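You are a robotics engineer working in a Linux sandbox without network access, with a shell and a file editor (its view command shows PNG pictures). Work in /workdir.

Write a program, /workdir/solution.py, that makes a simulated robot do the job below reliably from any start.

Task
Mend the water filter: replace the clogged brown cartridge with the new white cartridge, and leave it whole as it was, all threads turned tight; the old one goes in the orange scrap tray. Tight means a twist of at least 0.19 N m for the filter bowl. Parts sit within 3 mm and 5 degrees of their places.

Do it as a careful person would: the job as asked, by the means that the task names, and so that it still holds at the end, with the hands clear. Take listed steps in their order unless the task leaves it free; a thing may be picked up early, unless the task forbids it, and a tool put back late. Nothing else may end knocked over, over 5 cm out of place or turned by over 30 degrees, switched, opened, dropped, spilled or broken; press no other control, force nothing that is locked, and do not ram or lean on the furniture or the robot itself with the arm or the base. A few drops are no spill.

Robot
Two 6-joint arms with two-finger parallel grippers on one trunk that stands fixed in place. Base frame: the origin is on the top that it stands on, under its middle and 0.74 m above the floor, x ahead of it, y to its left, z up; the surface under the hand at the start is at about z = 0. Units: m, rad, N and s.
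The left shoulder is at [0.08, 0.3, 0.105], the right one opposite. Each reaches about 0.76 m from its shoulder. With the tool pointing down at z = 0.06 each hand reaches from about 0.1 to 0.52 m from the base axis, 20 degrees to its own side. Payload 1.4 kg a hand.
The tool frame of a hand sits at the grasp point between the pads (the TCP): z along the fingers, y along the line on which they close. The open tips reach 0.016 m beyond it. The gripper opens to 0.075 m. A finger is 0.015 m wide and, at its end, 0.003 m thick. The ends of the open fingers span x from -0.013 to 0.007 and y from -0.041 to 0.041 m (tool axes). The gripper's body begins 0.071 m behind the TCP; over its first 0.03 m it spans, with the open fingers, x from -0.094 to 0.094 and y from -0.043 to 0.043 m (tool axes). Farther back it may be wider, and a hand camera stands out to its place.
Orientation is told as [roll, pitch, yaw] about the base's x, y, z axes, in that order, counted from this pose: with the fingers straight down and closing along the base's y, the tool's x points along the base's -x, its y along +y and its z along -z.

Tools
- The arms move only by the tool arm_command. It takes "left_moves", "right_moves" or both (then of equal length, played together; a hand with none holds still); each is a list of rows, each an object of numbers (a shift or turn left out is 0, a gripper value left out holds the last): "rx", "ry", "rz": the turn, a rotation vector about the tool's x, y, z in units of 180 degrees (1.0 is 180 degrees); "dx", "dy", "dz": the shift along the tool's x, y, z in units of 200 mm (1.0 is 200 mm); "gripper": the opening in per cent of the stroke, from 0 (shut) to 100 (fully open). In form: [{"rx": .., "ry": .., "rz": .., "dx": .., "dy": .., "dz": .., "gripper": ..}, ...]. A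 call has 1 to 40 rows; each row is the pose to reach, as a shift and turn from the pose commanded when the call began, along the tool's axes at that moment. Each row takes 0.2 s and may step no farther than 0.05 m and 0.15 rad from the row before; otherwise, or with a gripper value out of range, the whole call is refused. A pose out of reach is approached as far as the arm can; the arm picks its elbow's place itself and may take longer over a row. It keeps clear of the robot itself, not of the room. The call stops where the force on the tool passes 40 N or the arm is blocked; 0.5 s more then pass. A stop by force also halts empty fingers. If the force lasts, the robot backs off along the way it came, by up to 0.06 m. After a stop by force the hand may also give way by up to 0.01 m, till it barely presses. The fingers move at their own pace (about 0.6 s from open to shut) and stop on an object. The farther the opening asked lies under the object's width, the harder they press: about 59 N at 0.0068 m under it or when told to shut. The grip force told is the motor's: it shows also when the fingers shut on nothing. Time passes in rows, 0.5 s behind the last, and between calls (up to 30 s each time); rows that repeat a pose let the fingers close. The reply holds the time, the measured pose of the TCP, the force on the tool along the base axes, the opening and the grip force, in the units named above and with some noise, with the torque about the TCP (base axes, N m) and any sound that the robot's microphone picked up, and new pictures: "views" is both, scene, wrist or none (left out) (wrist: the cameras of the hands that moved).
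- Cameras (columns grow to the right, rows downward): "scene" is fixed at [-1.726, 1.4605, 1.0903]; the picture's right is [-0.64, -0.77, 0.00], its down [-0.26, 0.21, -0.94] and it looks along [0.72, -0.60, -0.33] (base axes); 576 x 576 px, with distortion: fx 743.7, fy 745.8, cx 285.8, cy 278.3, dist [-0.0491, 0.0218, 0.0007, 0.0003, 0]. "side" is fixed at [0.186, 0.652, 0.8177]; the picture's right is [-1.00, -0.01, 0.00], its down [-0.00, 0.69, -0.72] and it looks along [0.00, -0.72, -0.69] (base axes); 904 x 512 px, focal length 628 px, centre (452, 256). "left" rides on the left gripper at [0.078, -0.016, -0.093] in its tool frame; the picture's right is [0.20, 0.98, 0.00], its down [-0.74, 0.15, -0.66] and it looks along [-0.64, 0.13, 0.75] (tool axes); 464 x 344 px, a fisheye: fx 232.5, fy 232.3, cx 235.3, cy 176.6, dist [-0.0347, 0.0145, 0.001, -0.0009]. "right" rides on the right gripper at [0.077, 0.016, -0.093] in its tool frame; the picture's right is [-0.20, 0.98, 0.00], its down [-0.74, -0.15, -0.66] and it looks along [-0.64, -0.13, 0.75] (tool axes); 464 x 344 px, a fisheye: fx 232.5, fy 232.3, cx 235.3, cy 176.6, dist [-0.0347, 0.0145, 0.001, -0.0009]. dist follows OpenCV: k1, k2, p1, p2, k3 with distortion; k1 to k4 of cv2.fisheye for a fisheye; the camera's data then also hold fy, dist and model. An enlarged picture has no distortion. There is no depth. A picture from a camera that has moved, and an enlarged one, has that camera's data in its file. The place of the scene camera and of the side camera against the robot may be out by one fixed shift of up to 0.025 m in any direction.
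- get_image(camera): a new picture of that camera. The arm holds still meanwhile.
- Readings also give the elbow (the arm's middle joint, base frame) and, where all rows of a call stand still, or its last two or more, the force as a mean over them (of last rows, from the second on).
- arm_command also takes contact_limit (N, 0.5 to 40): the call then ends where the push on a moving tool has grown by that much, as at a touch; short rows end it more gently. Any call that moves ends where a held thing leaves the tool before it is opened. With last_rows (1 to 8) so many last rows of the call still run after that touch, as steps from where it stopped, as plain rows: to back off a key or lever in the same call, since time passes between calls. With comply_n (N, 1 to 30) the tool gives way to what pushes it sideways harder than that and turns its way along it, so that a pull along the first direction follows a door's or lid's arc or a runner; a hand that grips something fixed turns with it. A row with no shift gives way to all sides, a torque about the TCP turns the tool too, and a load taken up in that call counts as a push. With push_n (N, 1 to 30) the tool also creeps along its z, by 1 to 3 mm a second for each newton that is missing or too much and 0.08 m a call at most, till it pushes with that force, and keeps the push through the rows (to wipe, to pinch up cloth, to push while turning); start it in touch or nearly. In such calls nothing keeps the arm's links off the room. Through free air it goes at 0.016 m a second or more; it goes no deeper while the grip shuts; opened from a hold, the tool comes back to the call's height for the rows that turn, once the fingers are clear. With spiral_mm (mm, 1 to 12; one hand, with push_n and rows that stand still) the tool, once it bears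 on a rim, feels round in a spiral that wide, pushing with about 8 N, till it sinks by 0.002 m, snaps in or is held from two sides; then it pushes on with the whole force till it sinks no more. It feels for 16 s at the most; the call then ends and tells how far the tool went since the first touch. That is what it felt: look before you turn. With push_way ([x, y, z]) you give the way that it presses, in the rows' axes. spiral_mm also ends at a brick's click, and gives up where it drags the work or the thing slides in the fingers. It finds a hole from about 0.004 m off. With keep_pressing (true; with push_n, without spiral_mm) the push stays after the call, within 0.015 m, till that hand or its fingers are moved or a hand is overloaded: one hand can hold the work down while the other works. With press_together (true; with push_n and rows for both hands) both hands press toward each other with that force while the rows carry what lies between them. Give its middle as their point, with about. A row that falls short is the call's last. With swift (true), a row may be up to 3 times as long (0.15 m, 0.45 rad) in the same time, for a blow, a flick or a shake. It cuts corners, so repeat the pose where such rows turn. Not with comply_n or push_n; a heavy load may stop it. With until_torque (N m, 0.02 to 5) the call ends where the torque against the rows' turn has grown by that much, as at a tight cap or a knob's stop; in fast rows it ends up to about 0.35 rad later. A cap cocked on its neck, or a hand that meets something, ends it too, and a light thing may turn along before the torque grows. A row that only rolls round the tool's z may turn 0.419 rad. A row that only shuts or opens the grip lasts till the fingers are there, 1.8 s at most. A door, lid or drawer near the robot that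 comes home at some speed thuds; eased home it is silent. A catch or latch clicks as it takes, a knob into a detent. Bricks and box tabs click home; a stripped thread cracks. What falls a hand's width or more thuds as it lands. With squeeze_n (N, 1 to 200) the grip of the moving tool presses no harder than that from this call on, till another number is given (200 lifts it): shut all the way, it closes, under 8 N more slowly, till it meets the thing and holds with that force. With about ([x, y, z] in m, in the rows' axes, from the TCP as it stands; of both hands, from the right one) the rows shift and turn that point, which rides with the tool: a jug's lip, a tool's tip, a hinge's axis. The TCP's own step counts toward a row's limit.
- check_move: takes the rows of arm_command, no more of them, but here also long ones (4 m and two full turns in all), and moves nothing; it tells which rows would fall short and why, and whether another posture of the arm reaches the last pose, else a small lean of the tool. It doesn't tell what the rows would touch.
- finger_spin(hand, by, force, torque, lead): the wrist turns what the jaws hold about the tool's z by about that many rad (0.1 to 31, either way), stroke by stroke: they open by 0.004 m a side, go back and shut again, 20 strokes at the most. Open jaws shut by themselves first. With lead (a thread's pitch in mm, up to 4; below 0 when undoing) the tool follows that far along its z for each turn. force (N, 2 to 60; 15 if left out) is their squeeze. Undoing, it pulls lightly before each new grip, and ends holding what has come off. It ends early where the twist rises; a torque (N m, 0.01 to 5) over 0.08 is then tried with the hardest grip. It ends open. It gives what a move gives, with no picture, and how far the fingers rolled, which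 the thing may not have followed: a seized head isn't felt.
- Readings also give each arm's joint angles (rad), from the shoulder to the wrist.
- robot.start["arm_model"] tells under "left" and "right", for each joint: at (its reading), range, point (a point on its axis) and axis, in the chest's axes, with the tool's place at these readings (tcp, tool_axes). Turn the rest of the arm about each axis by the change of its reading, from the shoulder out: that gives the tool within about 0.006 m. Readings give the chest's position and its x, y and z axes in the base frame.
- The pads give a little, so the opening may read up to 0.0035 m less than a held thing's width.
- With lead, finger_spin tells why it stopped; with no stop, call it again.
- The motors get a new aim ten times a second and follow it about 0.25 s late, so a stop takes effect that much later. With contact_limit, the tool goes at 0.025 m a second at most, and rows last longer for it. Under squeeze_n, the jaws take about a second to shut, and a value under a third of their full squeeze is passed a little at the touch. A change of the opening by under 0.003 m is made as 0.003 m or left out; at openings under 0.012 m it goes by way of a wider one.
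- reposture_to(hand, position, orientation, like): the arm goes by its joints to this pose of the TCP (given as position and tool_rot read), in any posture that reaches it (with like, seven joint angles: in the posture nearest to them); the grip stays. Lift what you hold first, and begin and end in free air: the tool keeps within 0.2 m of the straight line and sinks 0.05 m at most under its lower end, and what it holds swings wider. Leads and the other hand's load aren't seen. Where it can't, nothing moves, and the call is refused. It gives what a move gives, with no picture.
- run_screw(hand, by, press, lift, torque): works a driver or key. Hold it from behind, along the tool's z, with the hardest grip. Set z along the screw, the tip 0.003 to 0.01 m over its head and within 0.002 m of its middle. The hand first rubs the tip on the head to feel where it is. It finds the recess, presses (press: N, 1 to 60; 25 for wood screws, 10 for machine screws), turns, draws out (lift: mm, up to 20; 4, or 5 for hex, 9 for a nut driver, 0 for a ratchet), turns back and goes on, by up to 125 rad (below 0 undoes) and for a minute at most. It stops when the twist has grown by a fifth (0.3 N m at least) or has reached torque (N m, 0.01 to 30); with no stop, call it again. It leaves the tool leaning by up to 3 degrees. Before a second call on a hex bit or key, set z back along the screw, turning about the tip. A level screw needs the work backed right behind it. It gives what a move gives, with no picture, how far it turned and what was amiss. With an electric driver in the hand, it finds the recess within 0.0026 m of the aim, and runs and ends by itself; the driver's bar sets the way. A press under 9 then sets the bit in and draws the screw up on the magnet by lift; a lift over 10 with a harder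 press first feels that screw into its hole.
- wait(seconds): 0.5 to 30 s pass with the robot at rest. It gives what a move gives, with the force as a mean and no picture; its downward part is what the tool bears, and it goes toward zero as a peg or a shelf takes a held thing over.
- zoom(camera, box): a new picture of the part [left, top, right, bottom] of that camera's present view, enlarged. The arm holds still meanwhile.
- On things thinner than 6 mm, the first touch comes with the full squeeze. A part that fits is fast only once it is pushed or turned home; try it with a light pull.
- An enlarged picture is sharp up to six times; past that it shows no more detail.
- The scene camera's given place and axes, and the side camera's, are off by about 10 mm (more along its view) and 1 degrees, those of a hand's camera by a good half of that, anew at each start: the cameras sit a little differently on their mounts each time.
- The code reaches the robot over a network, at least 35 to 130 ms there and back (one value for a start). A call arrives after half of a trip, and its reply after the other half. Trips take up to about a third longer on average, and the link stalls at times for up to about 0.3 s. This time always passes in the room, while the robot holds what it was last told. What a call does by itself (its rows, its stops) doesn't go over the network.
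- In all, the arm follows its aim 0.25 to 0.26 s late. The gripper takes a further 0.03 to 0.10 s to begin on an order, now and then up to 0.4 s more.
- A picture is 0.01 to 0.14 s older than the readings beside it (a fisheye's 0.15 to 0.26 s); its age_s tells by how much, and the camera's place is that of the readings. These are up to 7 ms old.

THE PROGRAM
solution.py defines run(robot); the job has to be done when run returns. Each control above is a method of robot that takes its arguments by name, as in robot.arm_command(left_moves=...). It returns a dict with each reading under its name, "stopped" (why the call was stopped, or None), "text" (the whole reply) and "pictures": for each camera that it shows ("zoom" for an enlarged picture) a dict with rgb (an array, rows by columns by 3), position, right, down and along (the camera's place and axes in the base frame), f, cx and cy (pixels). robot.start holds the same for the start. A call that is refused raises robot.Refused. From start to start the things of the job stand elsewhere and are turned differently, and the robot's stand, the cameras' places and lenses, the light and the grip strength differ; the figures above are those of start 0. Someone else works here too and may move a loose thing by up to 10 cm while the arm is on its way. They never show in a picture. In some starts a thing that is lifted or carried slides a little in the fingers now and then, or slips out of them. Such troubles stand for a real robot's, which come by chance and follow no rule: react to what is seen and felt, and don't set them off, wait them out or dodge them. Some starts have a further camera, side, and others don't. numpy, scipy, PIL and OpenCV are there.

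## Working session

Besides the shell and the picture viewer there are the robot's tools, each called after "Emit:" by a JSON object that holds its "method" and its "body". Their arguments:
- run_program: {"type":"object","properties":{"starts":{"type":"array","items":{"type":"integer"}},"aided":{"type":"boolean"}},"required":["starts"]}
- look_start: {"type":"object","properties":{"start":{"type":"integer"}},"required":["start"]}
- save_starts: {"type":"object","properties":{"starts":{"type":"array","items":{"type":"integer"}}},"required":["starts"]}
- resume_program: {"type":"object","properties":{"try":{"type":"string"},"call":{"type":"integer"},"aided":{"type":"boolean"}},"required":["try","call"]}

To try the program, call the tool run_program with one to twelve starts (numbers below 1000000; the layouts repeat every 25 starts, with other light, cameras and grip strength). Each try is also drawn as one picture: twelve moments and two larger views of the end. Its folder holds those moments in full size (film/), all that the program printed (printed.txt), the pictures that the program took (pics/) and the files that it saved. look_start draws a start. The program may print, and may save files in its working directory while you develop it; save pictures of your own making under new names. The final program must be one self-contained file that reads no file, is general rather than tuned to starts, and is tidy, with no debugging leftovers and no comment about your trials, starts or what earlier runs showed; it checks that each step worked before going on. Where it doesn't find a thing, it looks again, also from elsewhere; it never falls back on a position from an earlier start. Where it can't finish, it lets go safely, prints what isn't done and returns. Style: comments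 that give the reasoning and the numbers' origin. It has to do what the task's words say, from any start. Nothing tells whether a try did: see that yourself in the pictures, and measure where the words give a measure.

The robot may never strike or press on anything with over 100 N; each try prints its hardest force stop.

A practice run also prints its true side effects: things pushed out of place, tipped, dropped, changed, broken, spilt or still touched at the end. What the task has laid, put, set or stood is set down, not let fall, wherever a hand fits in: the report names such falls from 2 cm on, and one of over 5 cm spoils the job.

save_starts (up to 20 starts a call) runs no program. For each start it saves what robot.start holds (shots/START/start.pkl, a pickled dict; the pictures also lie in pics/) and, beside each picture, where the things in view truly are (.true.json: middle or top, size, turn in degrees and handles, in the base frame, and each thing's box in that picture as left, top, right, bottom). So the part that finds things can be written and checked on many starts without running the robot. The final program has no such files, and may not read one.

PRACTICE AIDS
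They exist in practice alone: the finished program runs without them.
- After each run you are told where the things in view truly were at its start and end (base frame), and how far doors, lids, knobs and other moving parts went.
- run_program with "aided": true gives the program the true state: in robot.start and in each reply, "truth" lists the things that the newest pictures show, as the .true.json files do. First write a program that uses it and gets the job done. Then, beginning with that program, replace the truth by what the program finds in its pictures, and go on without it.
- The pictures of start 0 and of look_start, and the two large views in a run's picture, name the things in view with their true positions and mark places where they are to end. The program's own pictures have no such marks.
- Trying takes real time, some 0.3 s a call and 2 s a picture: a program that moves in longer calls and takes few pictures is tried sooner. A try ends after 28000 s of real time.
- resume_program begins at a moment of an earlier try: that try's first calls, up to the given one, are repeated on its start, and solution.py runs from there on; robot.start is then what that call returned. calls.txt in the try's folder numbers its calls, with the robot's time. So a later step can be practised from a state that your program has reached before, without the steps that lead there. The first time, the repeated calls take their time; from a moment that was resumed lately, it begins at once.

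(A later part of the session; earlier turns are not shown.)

View /workdir/pics/scenes_a.png

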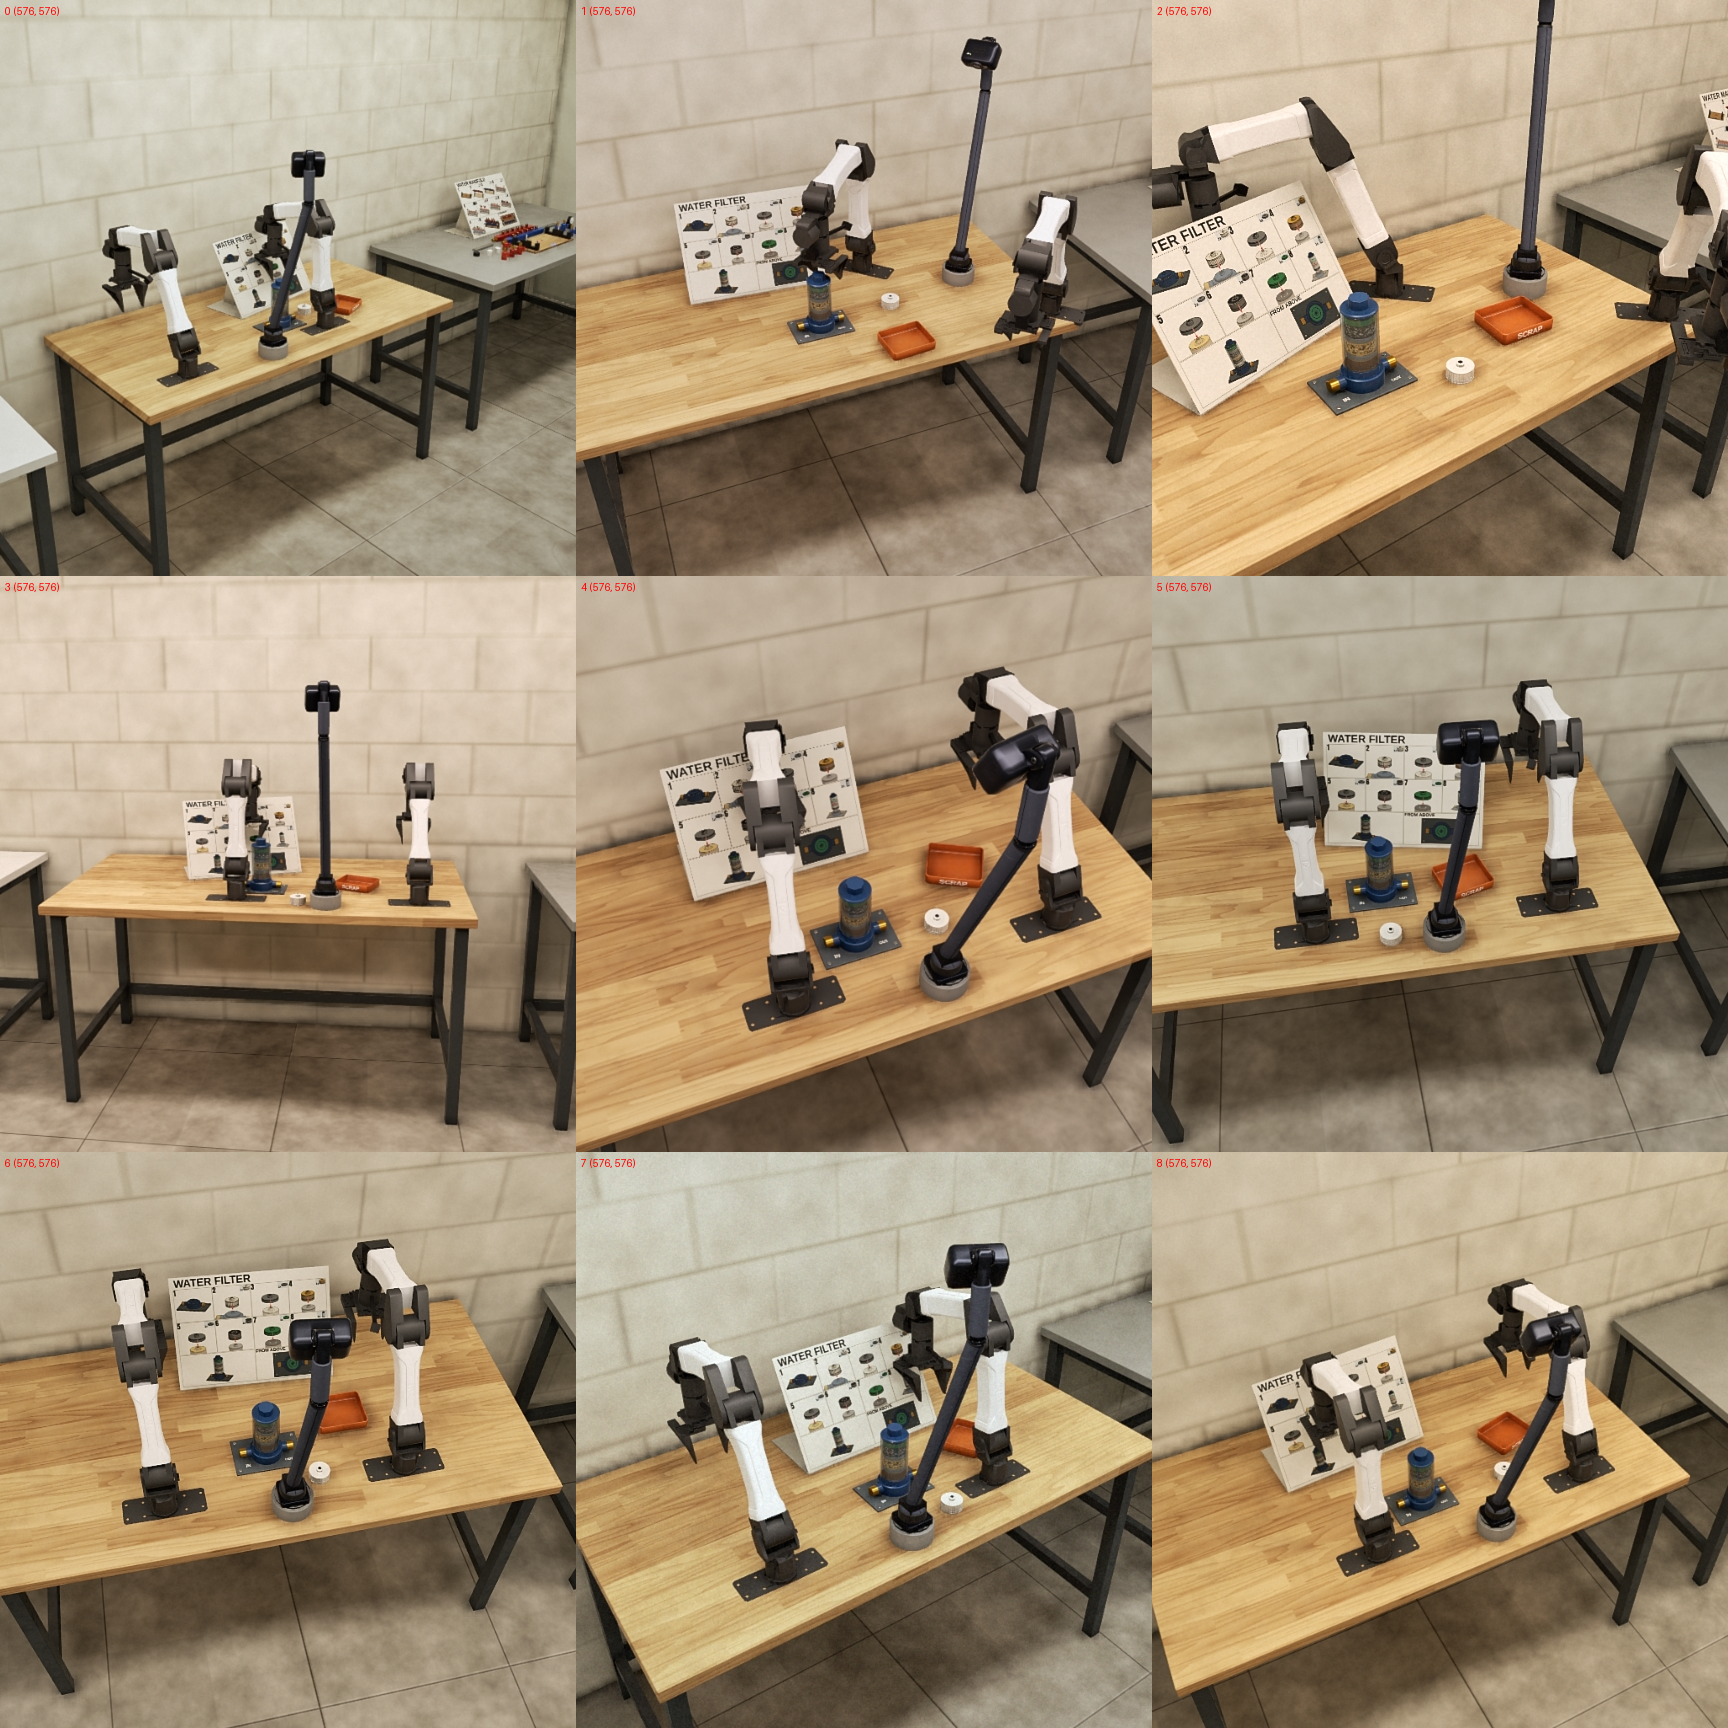

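View /workdir/pics/scenes_b.png

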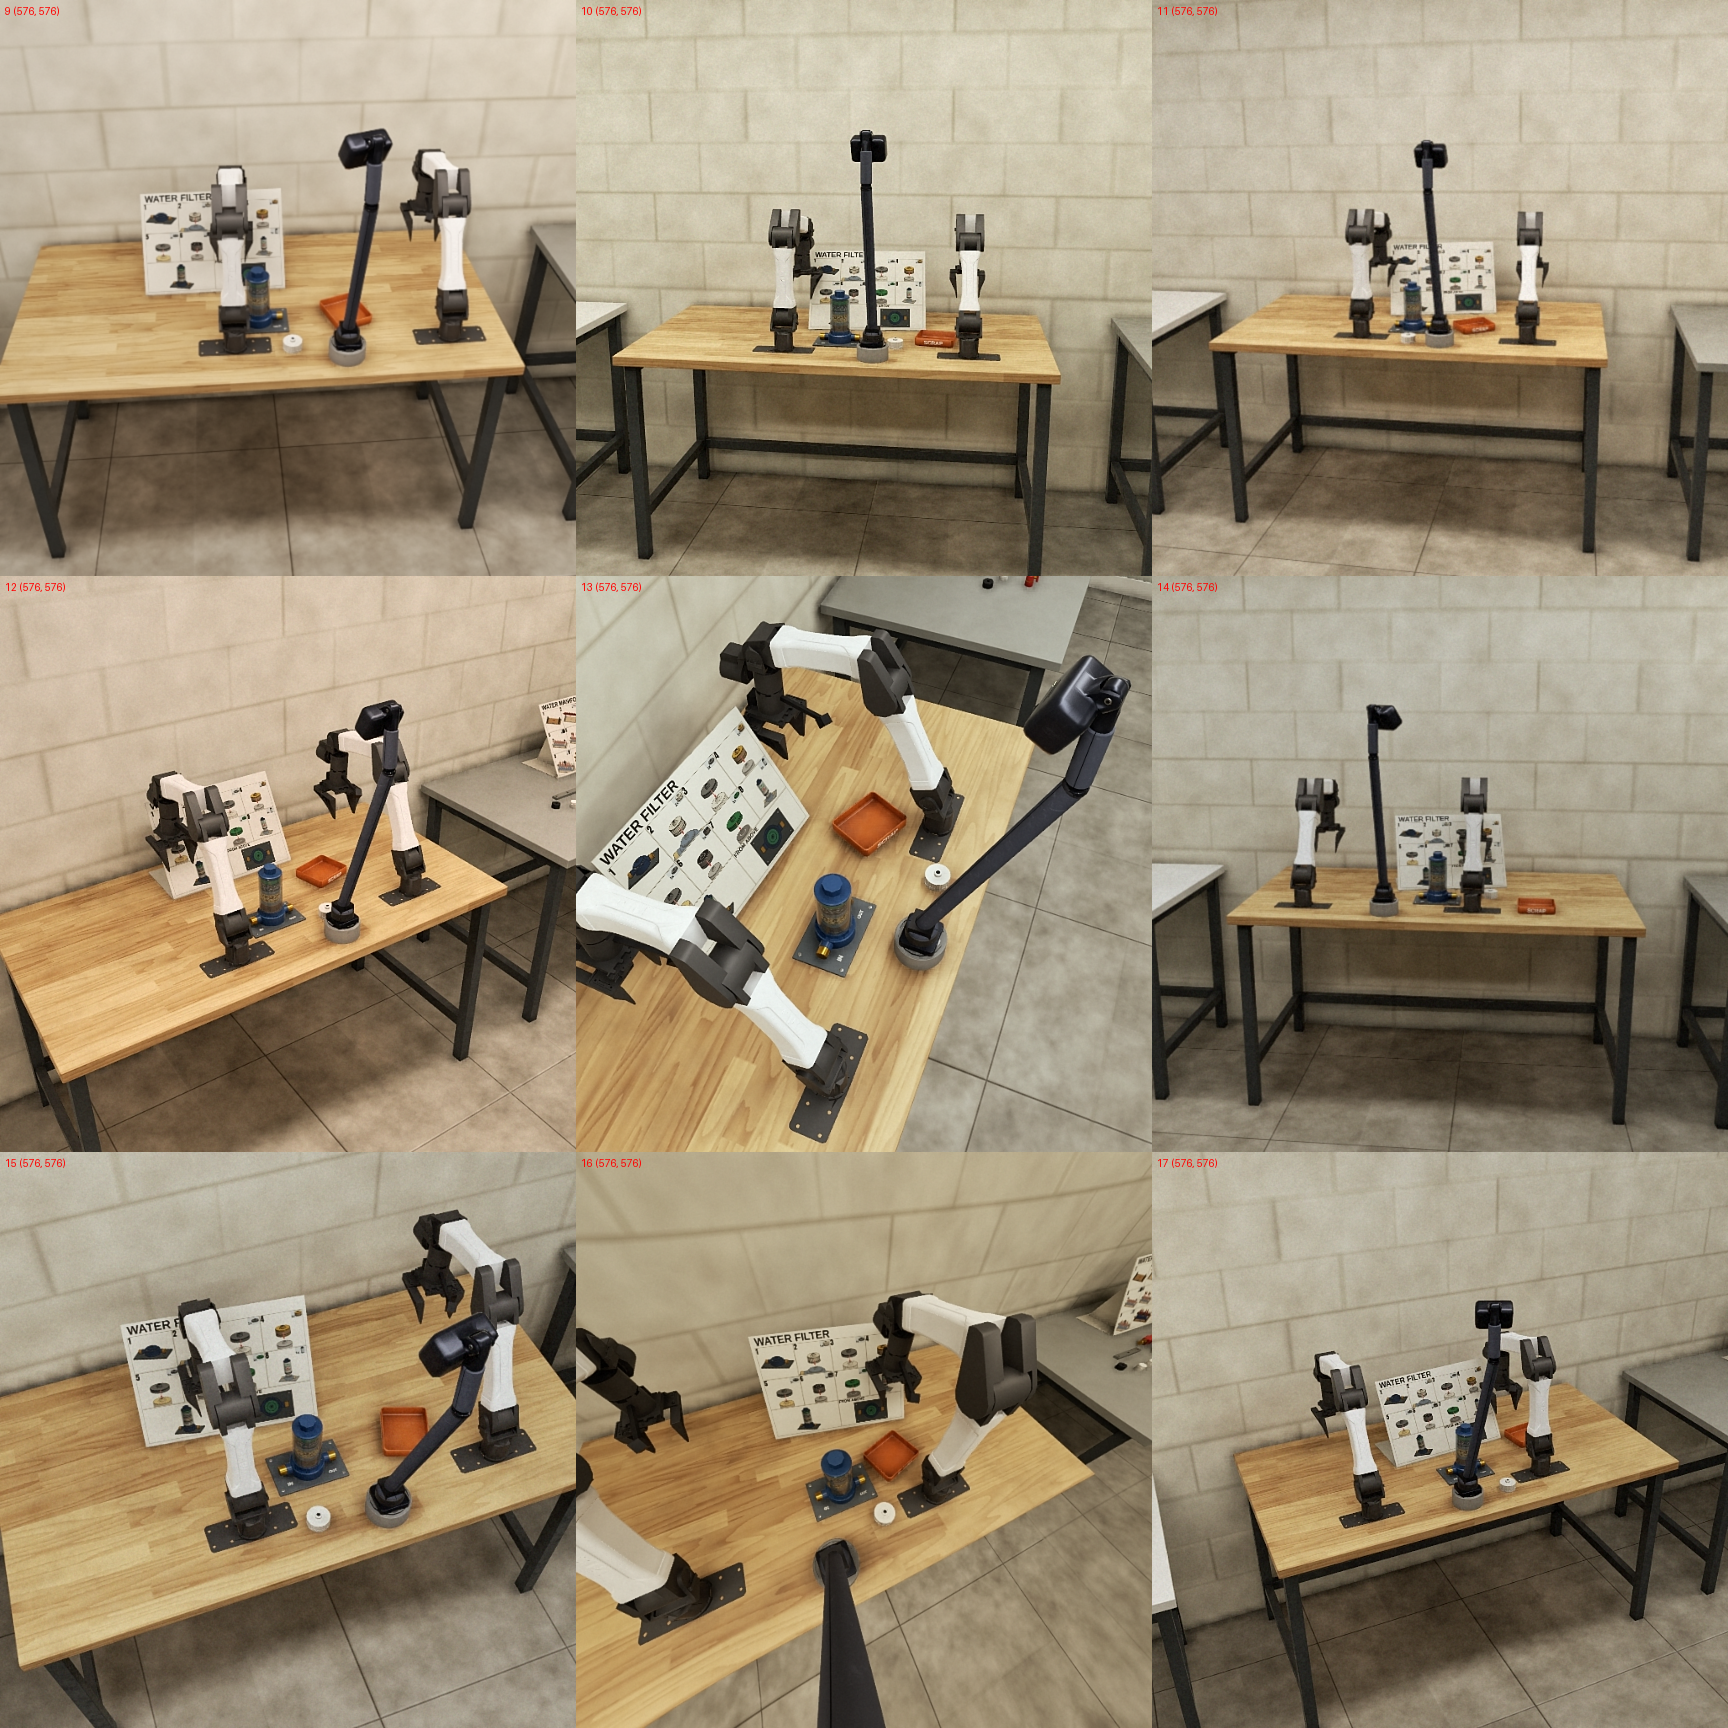

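View /workdir/pics/scenes_c.png

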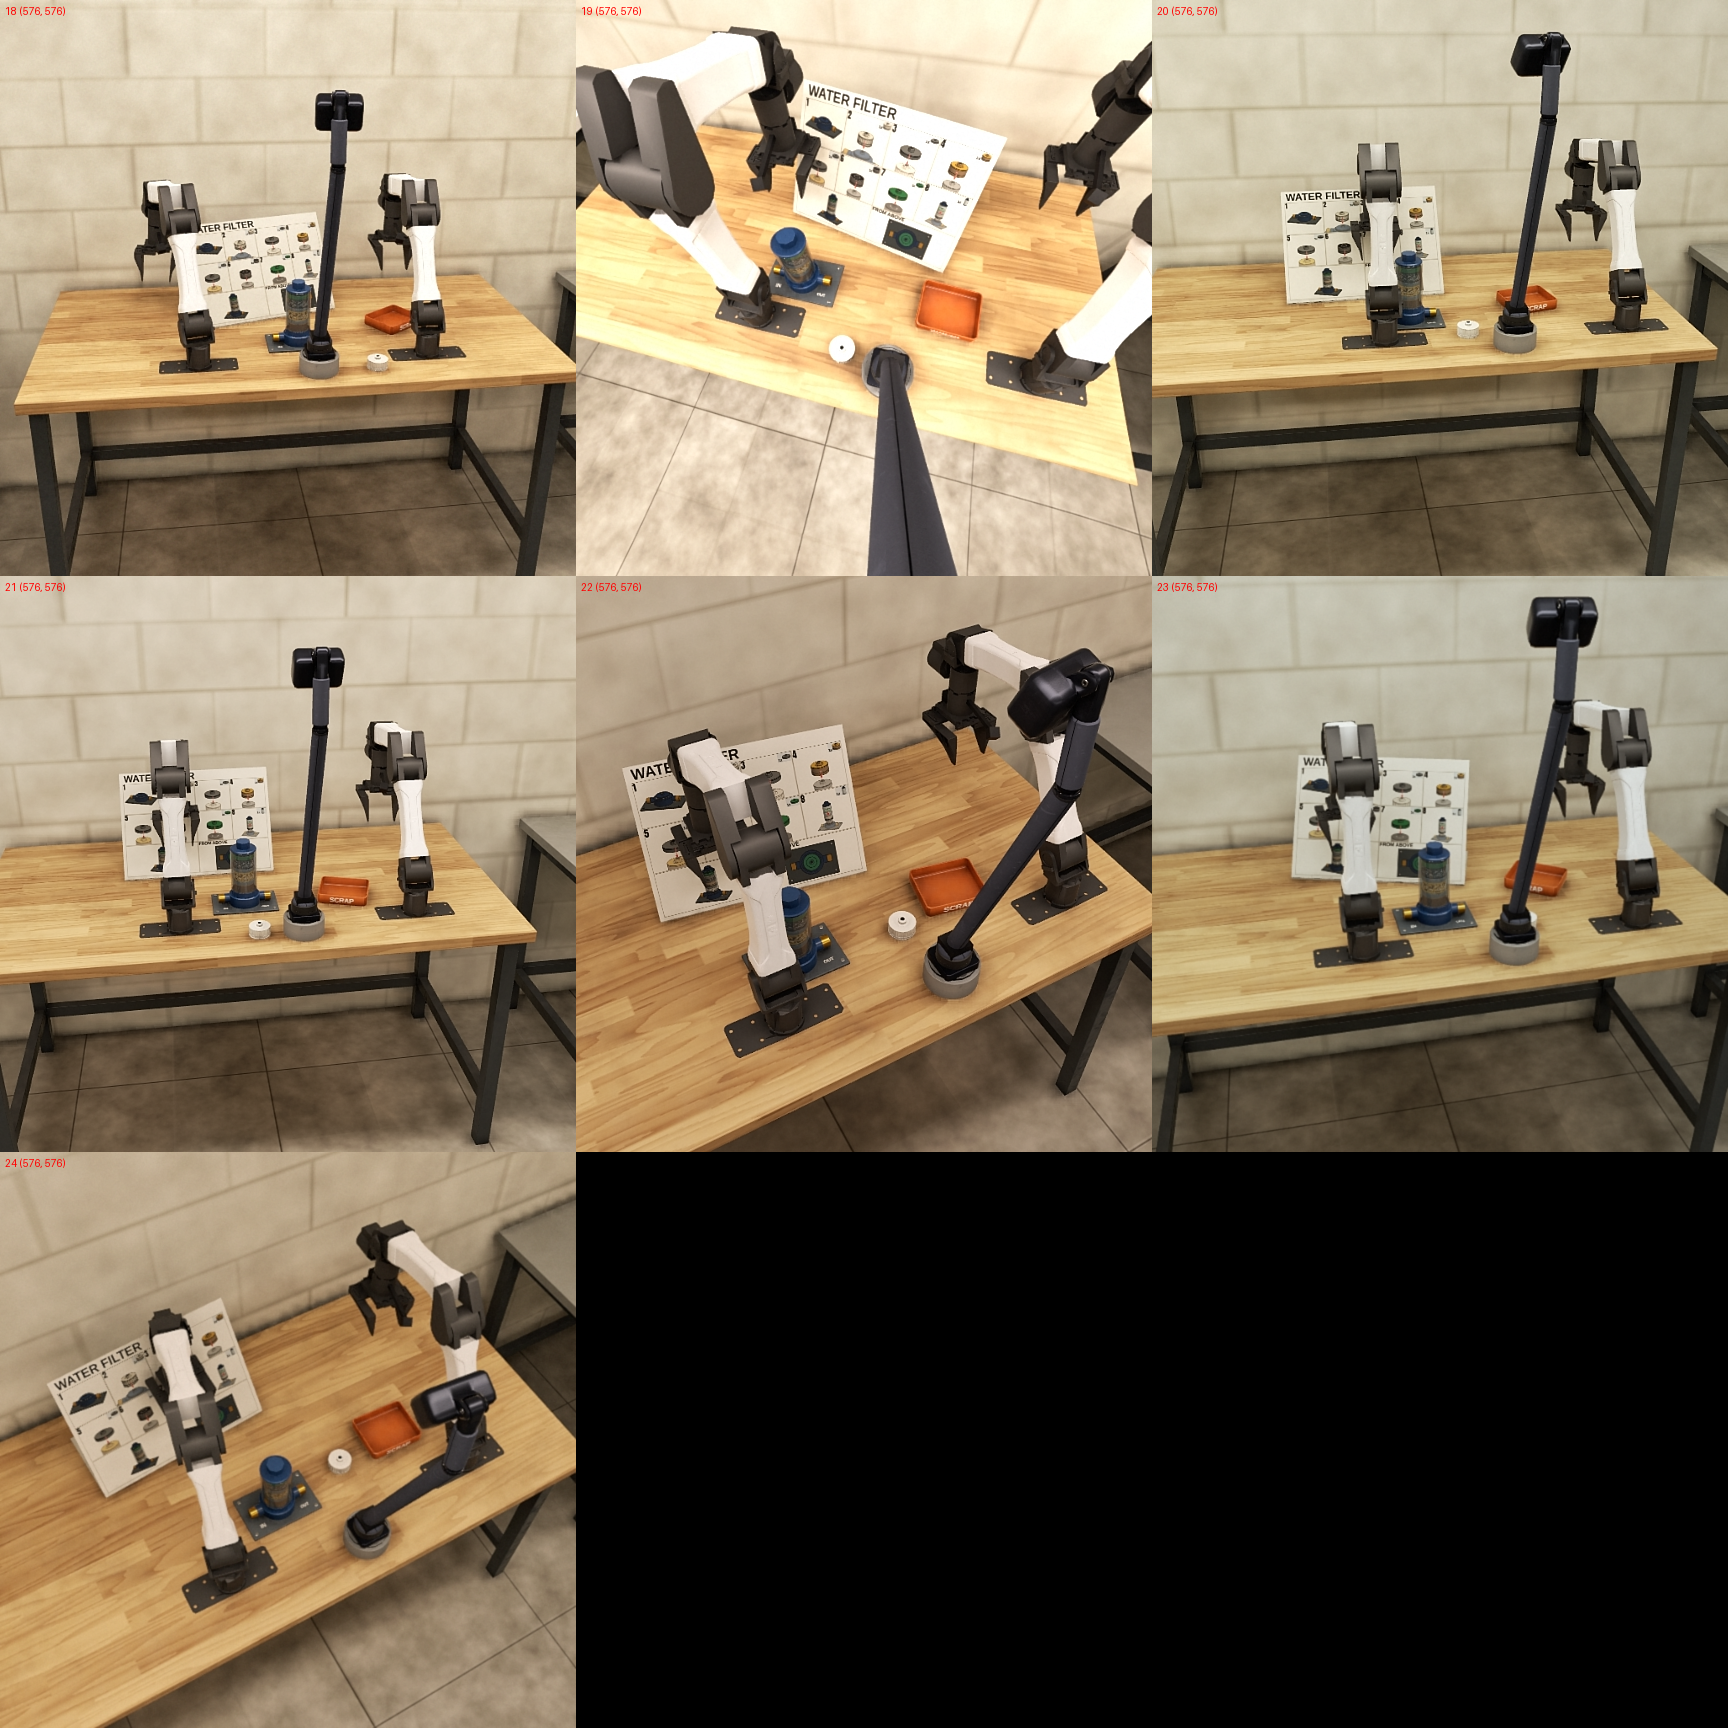

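```bash
cd /workdir; cat > solution.py <<'E'
import numpy as np
def run(robot):
    T=robot.start['truth']
    print(type(T), T)
    p=robot.start['pictures']['scene']
    def proj(x):
        d=np.array(x)-p['position']; z=d@p['along']
        return p['cx']+p['f']*(d@p['right'])/z, p['cy']+p['f']*(d@p['down'])/z, p['f']/z
    th=T['things'] if isinstance(T,dict) else T
    for t in th:
        if t['name'] in ('filter bowl','white cartridge','filter leaflet') :
            u,v,s=proj(t['centre']); r=max(t['size'])*s*0.75
            if t['name']=='filter leaflet': r*=0.75
            r=robot.zoom(camera='scene',box=[int(max(0,u-r)),int(max(0,v-r)),int(min(575,u+r)),int(min(575,v+r))])
            print(r['text'],{a:(b if a!='rgb' else b.shape) for a,b in r['pictures']['zoom'].items()})
E
```

```text
(no output)
```

Emit:
{"method": "run_program", "body": {"starts": [2,19], "aided": true}}

```text
start 2: the program ran to its end; ended at 0 s after 3 calls; force stops 0; side effects: none; picture: runs/003_start2/film.png
truly, at the start (base frame, m): white cartridge middle [0.351, -0.107, 0.016], turned -36.0 degrees; mesh screen middle [0.4, -0.279, 0.076], turned 135.0 degrees; resin cartridge middle [0.4, -0.279, 0.093], turned 135.0 degrees; mesh screen middle [0.4, -0.279, 0.111], turned 135.0 degrees; carbon cartridge middle [0.4, -0.279, 0.128], turned 135.0 degrees; top strainer middle [0.4, -0.279, 0.146], turned 135.0 degrees; filter bowl middle [0.4, -0.279, 0.107], turned 135.0 degrees; clogged brown cartridge middle [0.4, -0.279, 0.058], turned 135.0 degrees; orange scrap tray top [0.161, -0.018, 0.004], turned 130.0 degrees; filter leaflet middle [0.307, -0.521, 0.133], turned 154.0 degrees; orange scrap tray middle [0.161, -0.018, 0.014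], turned 130.0 degrees
truly, at the end (base frame, m): white cartridge middle [0.351, -0.107, 0.016], turned -36.0 degrees; mesh screen middle [0.4, -0.279, 0.076], turned 135.0 degrees; resin cartridge middle [0.4, -0.279, 0.093], turned 135.0 degrees; mesh screen middle [0.4, -0.279, 0.111], turned 135.0 degrees; carbon cartridge middle [0.4, -0.279, 0.128], turned 135.0 degrees; top strainer middle [0.4, -0.279, 0.146], turned 135.0 degrees; filter bowl middle [0.4, -0.279, 0.107], turned 135.0 degrees; clogged brown cartridge middle [0.4, -0.279, 0.058], turned 135.0 degrees; orange scrap tray top [0.161, -0.018, 0.004], turned 130.0 degrees; filter leaflet middle [0.307, -0.521, 0.133], turned 154.0 degrees; orange scrap tray middle [0.161, -0.018, 0.014], turned 130.0 degrees
<class 'list'> [{'name': 'white cartridge', 'centre': [0.351, -0.107, 0.016], 'size': [0.052, 0.052, 0.032], 'yaw': -36.0, 'tilt': 0, 'foot_top_z': [0.0, 0.032]}, {'name': 'mesh screen', 'centre': [0.4, -0.279, 0.076], 'size': [0.055, 0.055, 0.017], 'yaw': 135.0, 'tilt': 0, 'foot_top_z': [0.067, 0.084]}, {'name': 'resin cartridge', 'centre': [0.4, -0.279, 0.093], 'size': [0.052, 0.052, 0.032], 'yaw': 135.0, 'tilt': 0, 'foot_top_z': [0.077, 0.109]}, {'name': 'mesh screen', 'centre': [0.4, -0.279, 0.111], 'size': [0.055, 0.055, 0.017], 'yaw': 135.0, 'tilt': 0, 'foot_top_z': [0.102, 0.119]}, {'name': 'carbon cartridge', 'centre': [0.4, -0.279, 0.128], 'size': [0.052, 0.052, 0.032], 'yaw': 135.0, 'tilt': 0, 'foot_top_z': [0.112, 0.144]}, {'name': 'top strainer', 'centre': [0.4, -0.279, 0.146], 'size': [0.055, 0.055, 0.018], 'yaw': 135.0, 'tilt': 0, 'foot_top_z': [0.137, 0.155]}, {'name': 'filter bowl', 'centre': [0.4, -0.279, 0.107], 'size': [0.068, 0.068, 0.145], 'yaw': 135.0, 'tilt': 0, 'foot_top_z':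 [0.034, 0.18]}, {'name': 'clogged brown cartridge', 'centre': [0.4, -0.279, 0.058], 'size': [0.052, 0.052, 0.032], 'yaw': 135.0, 'tilt': 0, 'foot_top_z': [0.042, 0.074]}, {'name': 'orange scrap tray', 'top': [0.161, -0.018, 0.004], 'size': [0.116, 0.096], 'yaw': 130.0}, {'name': 'filter leaflet', 'centre': [0.307, -0.521, 0.133], 'size': [0.42, 0.193, 0.265], 'yaw': 154.0, 'tilt': 0, 'foot_top_z': [0.0, 0.265]}, {'name': 'orange scrap tray', 'centre': [0.161, -0.018, 0.014], 'size': [0.13, 0.11, 0.028], 'yaw': 130.0, 'tilt': 0, 'foot_top_z': [0.0, 0.028]}]
13.36 times; it has an f, cx and cy of its own {'position': array([ 1.3459, -0.0227,  0.7463]), 'right': array([-0.1387,  0.9903,  0.    ]), 'down': array([ 0.4827,  0.0676, -0.8732]), 'along': array([-0.8647, -0.1211, -0.4874]), 'f': 9016.5, 'cx': -109.2, 'cy': -821.4, 'age_s': 0.048, 'rgb': (576, 576, 3)}
4.56 times; it has an f, cx and cy of its own {'position': array([ 1.3459, -0.0227,  0.7463]), 'right': array([-0.1387,  0.9903,  0.    ]), 'down': array([ 0.4827,  0.0676, -0.8732]), 'along': array([-0.8647, -0.1211, -0.4874]), 'f': 3075.6, 'cx': 616.2, 'cy': 66.1, 'age_s': 0.071, 'rgb': (576, 576, 3)}
2.25 times; it has an f, cx and cy of its own {'position': array([ 1.3459, -0.0227,  0.7463]), 'right': array([-0.1387,  0.9903,  0.    ]), 'down': array([ 0.4827,  0.0676, -0.8732]), 'along': array([-0.8647, -0.1211, -0.4874]), 'f': 1519.6, 'cx': 681.5, 'cy': 288.9, 'age_s': 0.084, 'rgb': (576, 576, 3)}

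start 19: the program ran to its end; ended at 0 s after 3 calls; force stops 0; side effects: none; picture: runs/003_start19/film.png
truly, at the start (base frame, m): white cartridge middle [0.024, 0.098, 0.016], turned 114.0 degrees; mesh screen middle [0.165, 0.23, 0.076], turned -90.0 degrees; resin cartridge middle [0.165, 0.229, 0.093], turned -91.0 degrees; mesh screen middle [0.166, 0.229, 0.111], turned -91.0 degrees; carbon cartridge middle [0.166, 0.228, 0.128], turned -94.0 degrees; top strainer middle [0.166, 0.229, 0.146], turned -93.0 degrees; filter bowl middle [0.165, 0.23, 0.107], turned -87.0 degrees; clogged brown cartridge middle [0.165, 0.23, 0.058], turned -90.0 degrees; orange scrap tray top [0.159, -0.108, 0.004], turned -93.0 degrees; filter leaflet middle [0.393, 0.096, 0.133], turned -103.0 degrees; orange scrap tray middle [0.159, -0.108, 0.014], turned -93.0 degrees
truly, at the end (base frame, m): white cartridge middle [0.024, 0.098, 0.016], turned 114.0 degrees; mesh screen middle [0.165, 0.23, 0.076], turned -90.0 degrees; resin cartridge middle [0.165, 0.229, 0.093], turned -91.0 degrees; mesh screen middle [0.166, 0.229, 0.111], turned -91.0 degrees; carbon cartridge middle [0.166, 0.228, 0.128], turned -94.0 degrees; top strainer middle [0.166, 0.229, 0.146], turned -93.0 degrees; filter bowl middle [0.165, 0.23, 0.107], turned -87.0 degrees; clogged brown cartridge middle [0.165, 0.23, 0.058], turned -90.0 degrees; orange scrap tray top [0.159, -0.108, 0.004], turned -93.0 degrees; filter leaflet middle [0.393, 0.096, 0.133], turned -103.0 degrees; orange scrap tray middle [0.159, -0.108, 0.014], turned -93.0 degrees
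<class 'list'> [{'name': 'white cartridge', 'centre': [0.024, 0.098, 0.016], 'size': [0.052, 0.052, 0.032], 'yaw': 114.0, 'tilt': 0, 'foot_top_z': [0.0, 0.032]}, {'name': 'mesh screen', 'centre': [0.165, 0.23, 0.076], 'size': [0.055, 0.055, 0.017], 'yaw': -90.0, 'tilt': 0, 'foot_top_z': [0.067, 0.084]}, {'name': 'resin cartridge', 'centre': [0.165, 0.229, 0.093], 'size': [0.052, 0.052, 0.032], 'yaw': -91.0, 'tilt': 0, 'foot_top_z': [0.077, 0.109]}, {'name': 'mesh screen', 'centre': [0.166, 0.229, 0.111], 'size': [0.055, 0.055, 0.017], 'yaw': -91.0, 'tilt': 0, 'foot_top_z': [0.102, 0.119]}, {'name': 'carbon cartridge', 'centre': [0.166, 0.228, 0.128], 'size': [0.052, 0.052, 0.032], 'yaw': -94.0, 'tilt': 0, 'foot_top_z': [0.112, 0.144]}, {'name': 'top strainer', 'centre': [0.166, 0.229, 0.146], 'size': [0.055, 0.055, 0.018], 'yaw': -93.0, 'tilt': 0, 'foot_top_z': [0.137, 0.155]}, {'name': 'filter bowl', 'centre': [0.165, 0.23, 0.107], 'size': [0.068, 0.068, 0.145], 'yaw': -87.0, 'tilt': 0, 'foot_top_z': [0.034, 0.18]}, {'name': 'clogged brown cartridge', 'centre': [0.165, 0.23, 0.058], 'size': [0.052, 0.052, 0.032], 'yaw': -90.0, 'tilt': 0, 'foot_top_z': [0.042, 0.074]}, {'name': 'orange scrap tray', 'top': [0.159, -0.108, 0.004], 'size': [0.116, 0.096], 'yaw': -93.0}, {'name': 'filter leaflet', 'centre': [0.393, 0.096, 0.133], 'size': [0.42, 0.193, 0.265], 'yaw': -103.0, 'tilt': 0, 'foot_top_z': [0.0, 0.265]}, {'name': 'orange scrap tray', 'centre': [0.159, -0.108, 0.014], 'size': [0.13, 0.11, 0.028], 'yaw': -93.0, 'tilt': 0, 'foot_top_z': [0.0, 0.028]}]
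15.05 times; it has an f, cx and cy of its own {'position': array([-0.0851,  0.018 ,  0.5863]), 'right': array([ 0.2338, -0.9723,  0.    ]), 'down': array([-0.8835, -0.2124, -0.4176]), 'along': array([ 0.406 ,  0.0976, -0.9086]), 'f': 4137.0, 'cx': 677.7, 'cy': -610.7, 'age_s': 0.045, 'rgb': (576, 576, 3)}
5.29 times; it has an f, cx and cy of its own {'position': array([-0.0851,  0.018 ,  0.5863]), 'right': array([ 0.2338, -0.9723,  0.    ]), 'down': array([-0.8835, -0.2124, -0.4176]), 'along': array([ 0.406 ,  0.0976, -0.9086]), 'f': 1454.4, 'cx': 680.8, 'cy': 463.8, 'age_s': 0.032, 'rgb': (576, 576, 3)}
2.65 times; it has an f, cx and cy of its own {'position': array([-0.0851,  0.018 ,  0.5863]), 'right': array([ 0.2338, -0.9723,  0.    ]), 'down': array([-0.8835, -0.2124, -0.4176]), 'along': array([ 0.406 ,  0.0976, -0.9086]), 'f': 727.8, 'cx': 245.3, 'cy': 592.5, 'age_s': 0.029, 'rgb': (576, 576, 3)}
```

```bash
cd /workdir; ls -R runs/003_start2; cat runs/003_start2/calls.txt; python3 -c "
from PIL import Image
import glob
fs=sorted(glob.glob('runs/003_start2/pics/*zoom*.png'))+sorted(glob.glob('runs/003_start19/pics/*zoom*.png'))
print(fs)
W=Image.new('RGB',(576*3,576*2))
for i,f in enumerate(fs): W.paste(Image.open(f),((i%3)*576,(i//3)*576))
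W.save('pics/z.png')"
```

```text
runs/003_start2:
calls.txt
film
film.png
pics
printed.txt
solution.py

runs/003_start2/film:
00_0s.png
01_0s.png
02_0s.png
03_0s.png
04_0s.png
05_0s.png
06_0s.png
07_0s.png
08_0s.png
09_0s.png
10_0s.png
11_0s.png

runs/003_start2/pics:
000_left.json
000_left.png
000_right.json
000_right.png
000_scene.json
000_scene.png
000_side.json
000_side.png
001_zoom.json
001_zoom.png
002_zoom.json
002_zoom.png
003_zoom.json
003_zoom.png
1 0.1 s zoom
2 0.2 s zoom
3 0.2 s zoom
['runs/003_start2/pics/001_zoom.png', 'runs/003_start2/pics/002_zoom.png', 'runs/003_start2/pics/003_zoom.png', 'runs/003_start19/pics/001_zoom.png', 'runs/003_start19/pics/002_zoom.png', 'runs/003_start19/pics/003_zoom.png']
```

View /workdir/pics/z.png

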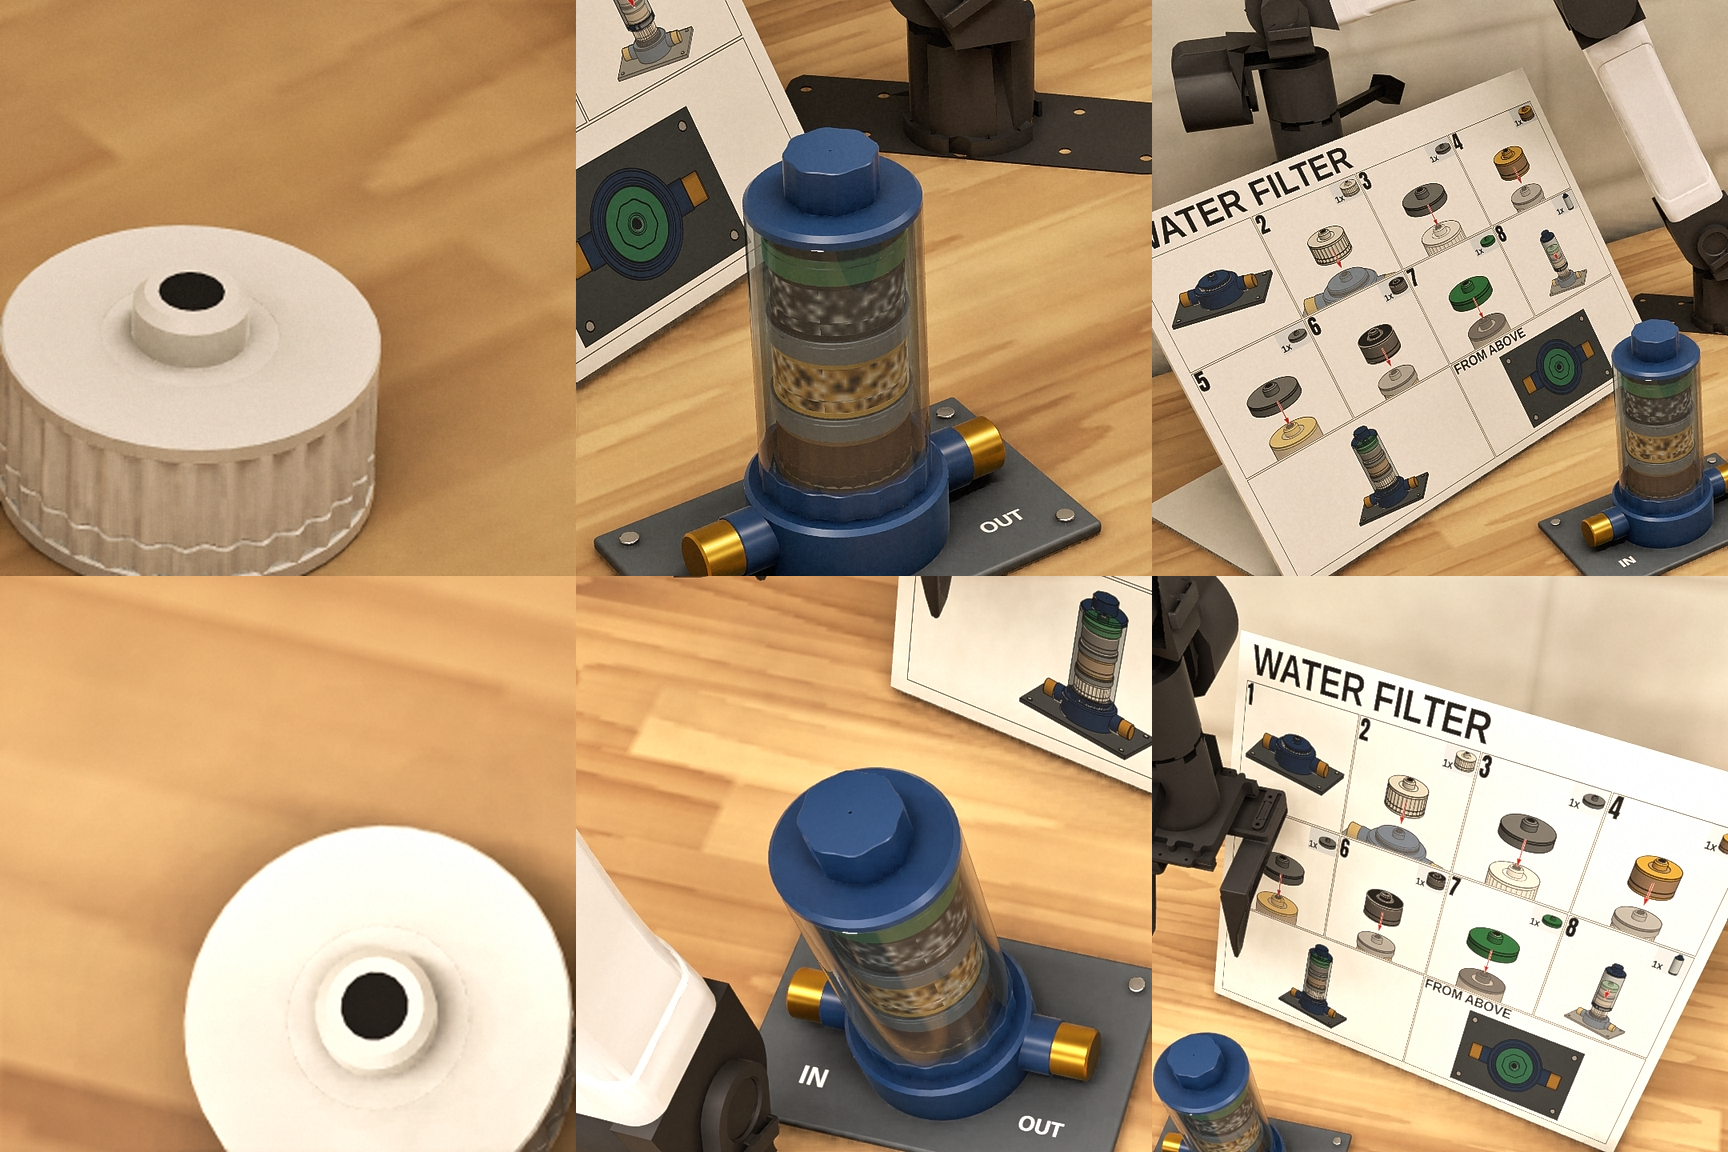

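```bash
cd /workdir; mkdir -p dev; cat > dev/kin.py <<'E'
import numpy as np
from scipy.spatial.transform import Rotation as Rot
DOWN = np.diag([-1.0, 1.0, -1.0])
def rot(v): return Rot.from_rotvec(v).as_matrix()
def rotvec(R): return Rot.from_matrix(R).as_rotvec()
def rz(a): return rot([0,0,a])
def tool_R(rpy): return Rot.from_euler('xyz', rpy).as_matrix() @ DOWN
def tool_rpy(R): return Rot.from_matrix(R @ DOWN).as_euler('xyz')
def lean_R(az, tilt): return rz(az) @ rot([0,-tilt,0]) @ DOWN
class Kin:
    def __init__(s, start, hand):
        m = start['arm_model'][hand]; c = np.array(start['chest position'])
        s.idx=[0,1,3,4,5,6]
        s.at=np.array(m['at'])[s.idx]; s.rng=np.array(m['range'])[s.idx]
        s.pt=np.array(m['point'])[s.idx]+c; s.ax=np.array(m['axis'])[s.idx]; s.ax/=np.linalg.norm(s.ax,axis=1)[:,None]
        s.tcp=np.array(m['tcp'])+c; s.R0=Rot.from_matrix(np.array(m['tool_axes']).T).as_matrix()
        s.base=s.pt[0,:2]
    def fk(s,q,full=False):
        R=np.eye(3); t=np.zeros(3); P=[];A=[]
        for i in range(6):
            P.append(R@s.pt[i]+t);A.append(R@s.ax[i])
            r=rot(s.ax[i]*(q[i]-s.at[i])); t=t+R@(s.pt[i]-r@s.pt[i]); R=R@r
        p=R@s.tcp+t
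        if full: return p,R@s.R0,np.array(P),np.array(A)
        return p,R@s.R0
    def ik(s,p,R,q=None):
        if q is None:
            q=s.at.copy(); d=p[:2]-s.base; q[0]=np.arctan2(d[1],d[0])*s.ax[0,2]; q[1]=0.2;q[2]=1.6;q[3]=0.8
        q=np.array(q,float)
        for _ in range(60):
            p1,R1,P,A=s.fk(q,True)
            e=np.r_[p-p1,0.2*rotvec(R@R1.T)]
            if np.linalg.norm(e)<1e-5: return q
            J=np.vstack([np.cross(A,p1-P).T,0.2*A.T])
            dq=J.T@np.linalg.solve(J@J.T+1e-5*np.eye(6),e)
            q+=dq*min(1,0.4/np.abs(dq).max())
        return None
    def margin(s,q):
        return -9 if q is None else np.minimum(q-s.rng[:,0],s.rng[:,1]-q).min()
E
cat > dev/t1.py <<'E'
import pickle,sys; sys.path.insert(0,'dev')
from kin import *
np.set_printoptions(precision=3,suppress=True,linewidth=200)
d=pickle.load(open('shots/0/start.pkl','rb'))
k=Kin(d,'right')
print(k.fk(np.array(d['right_joint angles'])[k.idx]), tool_R(d['right_tool_rot']))
for z in (0.06,0.175,0.31):
  print('z',z)
  for tilt in (0,5,10,20,30,45,60,75,90):
    print(tilt,' '.join('%5.2f'%k.margin(k.ik(np.array([0.06+r,-0.3,z]),lean_R(0,np.radians(tilt)))) for r in (0.126,0.167,0.2,0.253,0.29,0.346,0.385,0.443,0.482,0.54,0.6,0.67)))
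E
python3 dev/t1.py
cat dev/kin.py > solution.py; cat >> solution.py <<'E'
def run(robot):
    robot.zoom(camera='side',box=[50,280,400,512])
    robot.zoom(camera='side',box=[270,30,450,200])
    r=robot.zoom(camera='left',box=[130,80,340,240]); print(r['text'],{a:(b if a!='rgb' else b.shape) for a,b in r['pictures']['zoom'].items()})
    print(robot.check_move(left_moves=[{'dz':-0.5}]))
    print(robot.check_move(left_moves=[{'dx':0.5}]))
    def show(r): print(r['t'],r['stopped'],[r['left_'+k] for k in ('position','tool_rot','ft_force','torque','finger_gap','joint angles')])
    r=robot.arm_command(left_moves=[{'dx':0.1*i} for i in range(1,6)]); print(r['text']); print(r.keys())
    for i in range(2): show(robot.wait(seconds=0.5))
    for ax in ('dx','dy','dz'):
        print(ax)
        for sg in (1,1,1,1,1,1,-1,-1,-1,-1,-1,-1):
            show(robot.arm_command(left_moves=[{ax:0.01*sg}]))
    r=robot.arm_command(left_moves=[{'gripper':0}],views='wrist');show(r)
    r=robot.zoom(camera='left',box=[130,80,340,240])
    robot.zoom(camera='side',box=[150,280,500,512])
E
```

```text
(array([ 0.309, -0.298,  0.13 ]), array([[-1.   , -0.008,  0.007],
       [-0.008,  1.   ,  0.007],
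       [-0.007,  0.007, -1.   ]])) [[-1.    -0.009  0.006]
 [-0.009  1.     0.007]
 [-0.006  0.007 -1.   ]]
z 0.06
0  0.41  0.46  0.48  0.47  0.44  0.36  0.27  0.01 -9.00 -9.00 -9.00 -9.00
5  0.44  0.51  0.54  0.56  0.54  0.48  0.40  0.21 -9.00 -9.00 -9.00 -9.00
10  0.47  0.56  0.61  0.64  0.63  0.59  0.53  0.38  0.19 -9.00 -9.00 -9.00
20  0.49  0.56  0.64  0.79  0.83  0.81  0.78  0.68  0.58 -9.00 -9.00 -9.00
30  0.41  0.45  0.51  0.63  0.74  0.94  1.03  0.97  0.90  0.74 -9.00 -9.00
45  0.14  0.29  0.31  0.39  0.48  0.65  0.79  1.03  1.21  1.27  1.08 -9.00
60 -0.30 -0.04  0.11  0.15  0.22  0.38  0.52  0.74  0.90  1.18  1.40  0.98
75 -0.79 -0.62 -0.33 -0.10 -0.03  0.14  0.29  0.51  0.68  0.78  0.91  1.11
90 -1.27 -1.31 -1.31 -9.00 -0.67 -0.26 -0.13  0.02  0.12  0.26  0.41  0.62
z 0.175
0 -0.05 -0.00  0.02  0.01 -0.01 -0.12 -0.34 -9.00 -9.00 -9.00 -9.00 -9.00
5 -0.01  0.05  0.08  0.10  0.08  0.00 -0.12 -9.00 -9.00 -9.00 -9.00 -9.00
10  0.04  0.11  0.15  0.18  0.17  0.12  0.04 -9.00 -9.00 -9.00 -9.00 -9.00
20  0.13  0.22  0.28  0.35  0.37  0.36  0.32  0.18 -9.00 -9.00 -9.00 -9.00
30  0.22  0.34  0.42  0.51  0.56  0.59  0.58  0.52  0.42 -9.00 -9.00 -9.00
45  0.35  0.51  0.62  0.77  0.85  0.93  0.96  0.96  0.92  0.82 -9.00 -9.00
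60  0.16  0.31  0.44  0.61  0.65  0.76  0.86  1.05  1.20  1.34  1.19 -9.00
75 -0.15 -0.00  0.15  0.36  0.39  0.48  0.58  0.76  0.90  1.14  1.31  1.12
90 -0.49 -0.36 -0.18  0.12  0.13  0.23  0.34  0.53  0.66  0.70  0.79  0.95
z 0.31
0 -0.60 -0.60 -0.63 -9.00 -9.00 -9.00 -9.00 -9.00 -9.00 -9.00 -9.00 -9.00
5 -0.54 -0.53 -0.54 -0.73 -9.00 -9.00 -9.00 -9.00 -9.00 -9.00 -9.00 -9.00
10 -0.48 -0.45 -0.45 -0.51 -9.00 -9.00 -9.00 -9.00 -9.00 -9.00 -9.00 -9.00
20 -0.35 -0.29 -0.26 -0.25 -0.29 -9.00 -9.00 -9.00 -9.00 -9.00 -9.00 -9.00
30 -0.21 -0.13 -0.08 -0.03 -0.02 -0.06 -9.00 -9.00 -9.00 -9.00 -9.00 -9.00
45  0.02  0.12  0.20  0.30  0.35  0.39  0.39  0.32 -9.00 -9.00 -9.00 -9.00
60  0.25  0.38  0.48  0.62  0.70  0.79  0.83  0.85  0.83  0.73 -9.00 -9.00
75  0.33  0.42  0.51  0.68  0.81  1.01  1.12  1.27  1.33  1.31  1.02 -9.00
90  0.08  0.19  0.29  0.48  0.63  0.74  0.81  0.95  1.08  1.24  1.29  0.97
```

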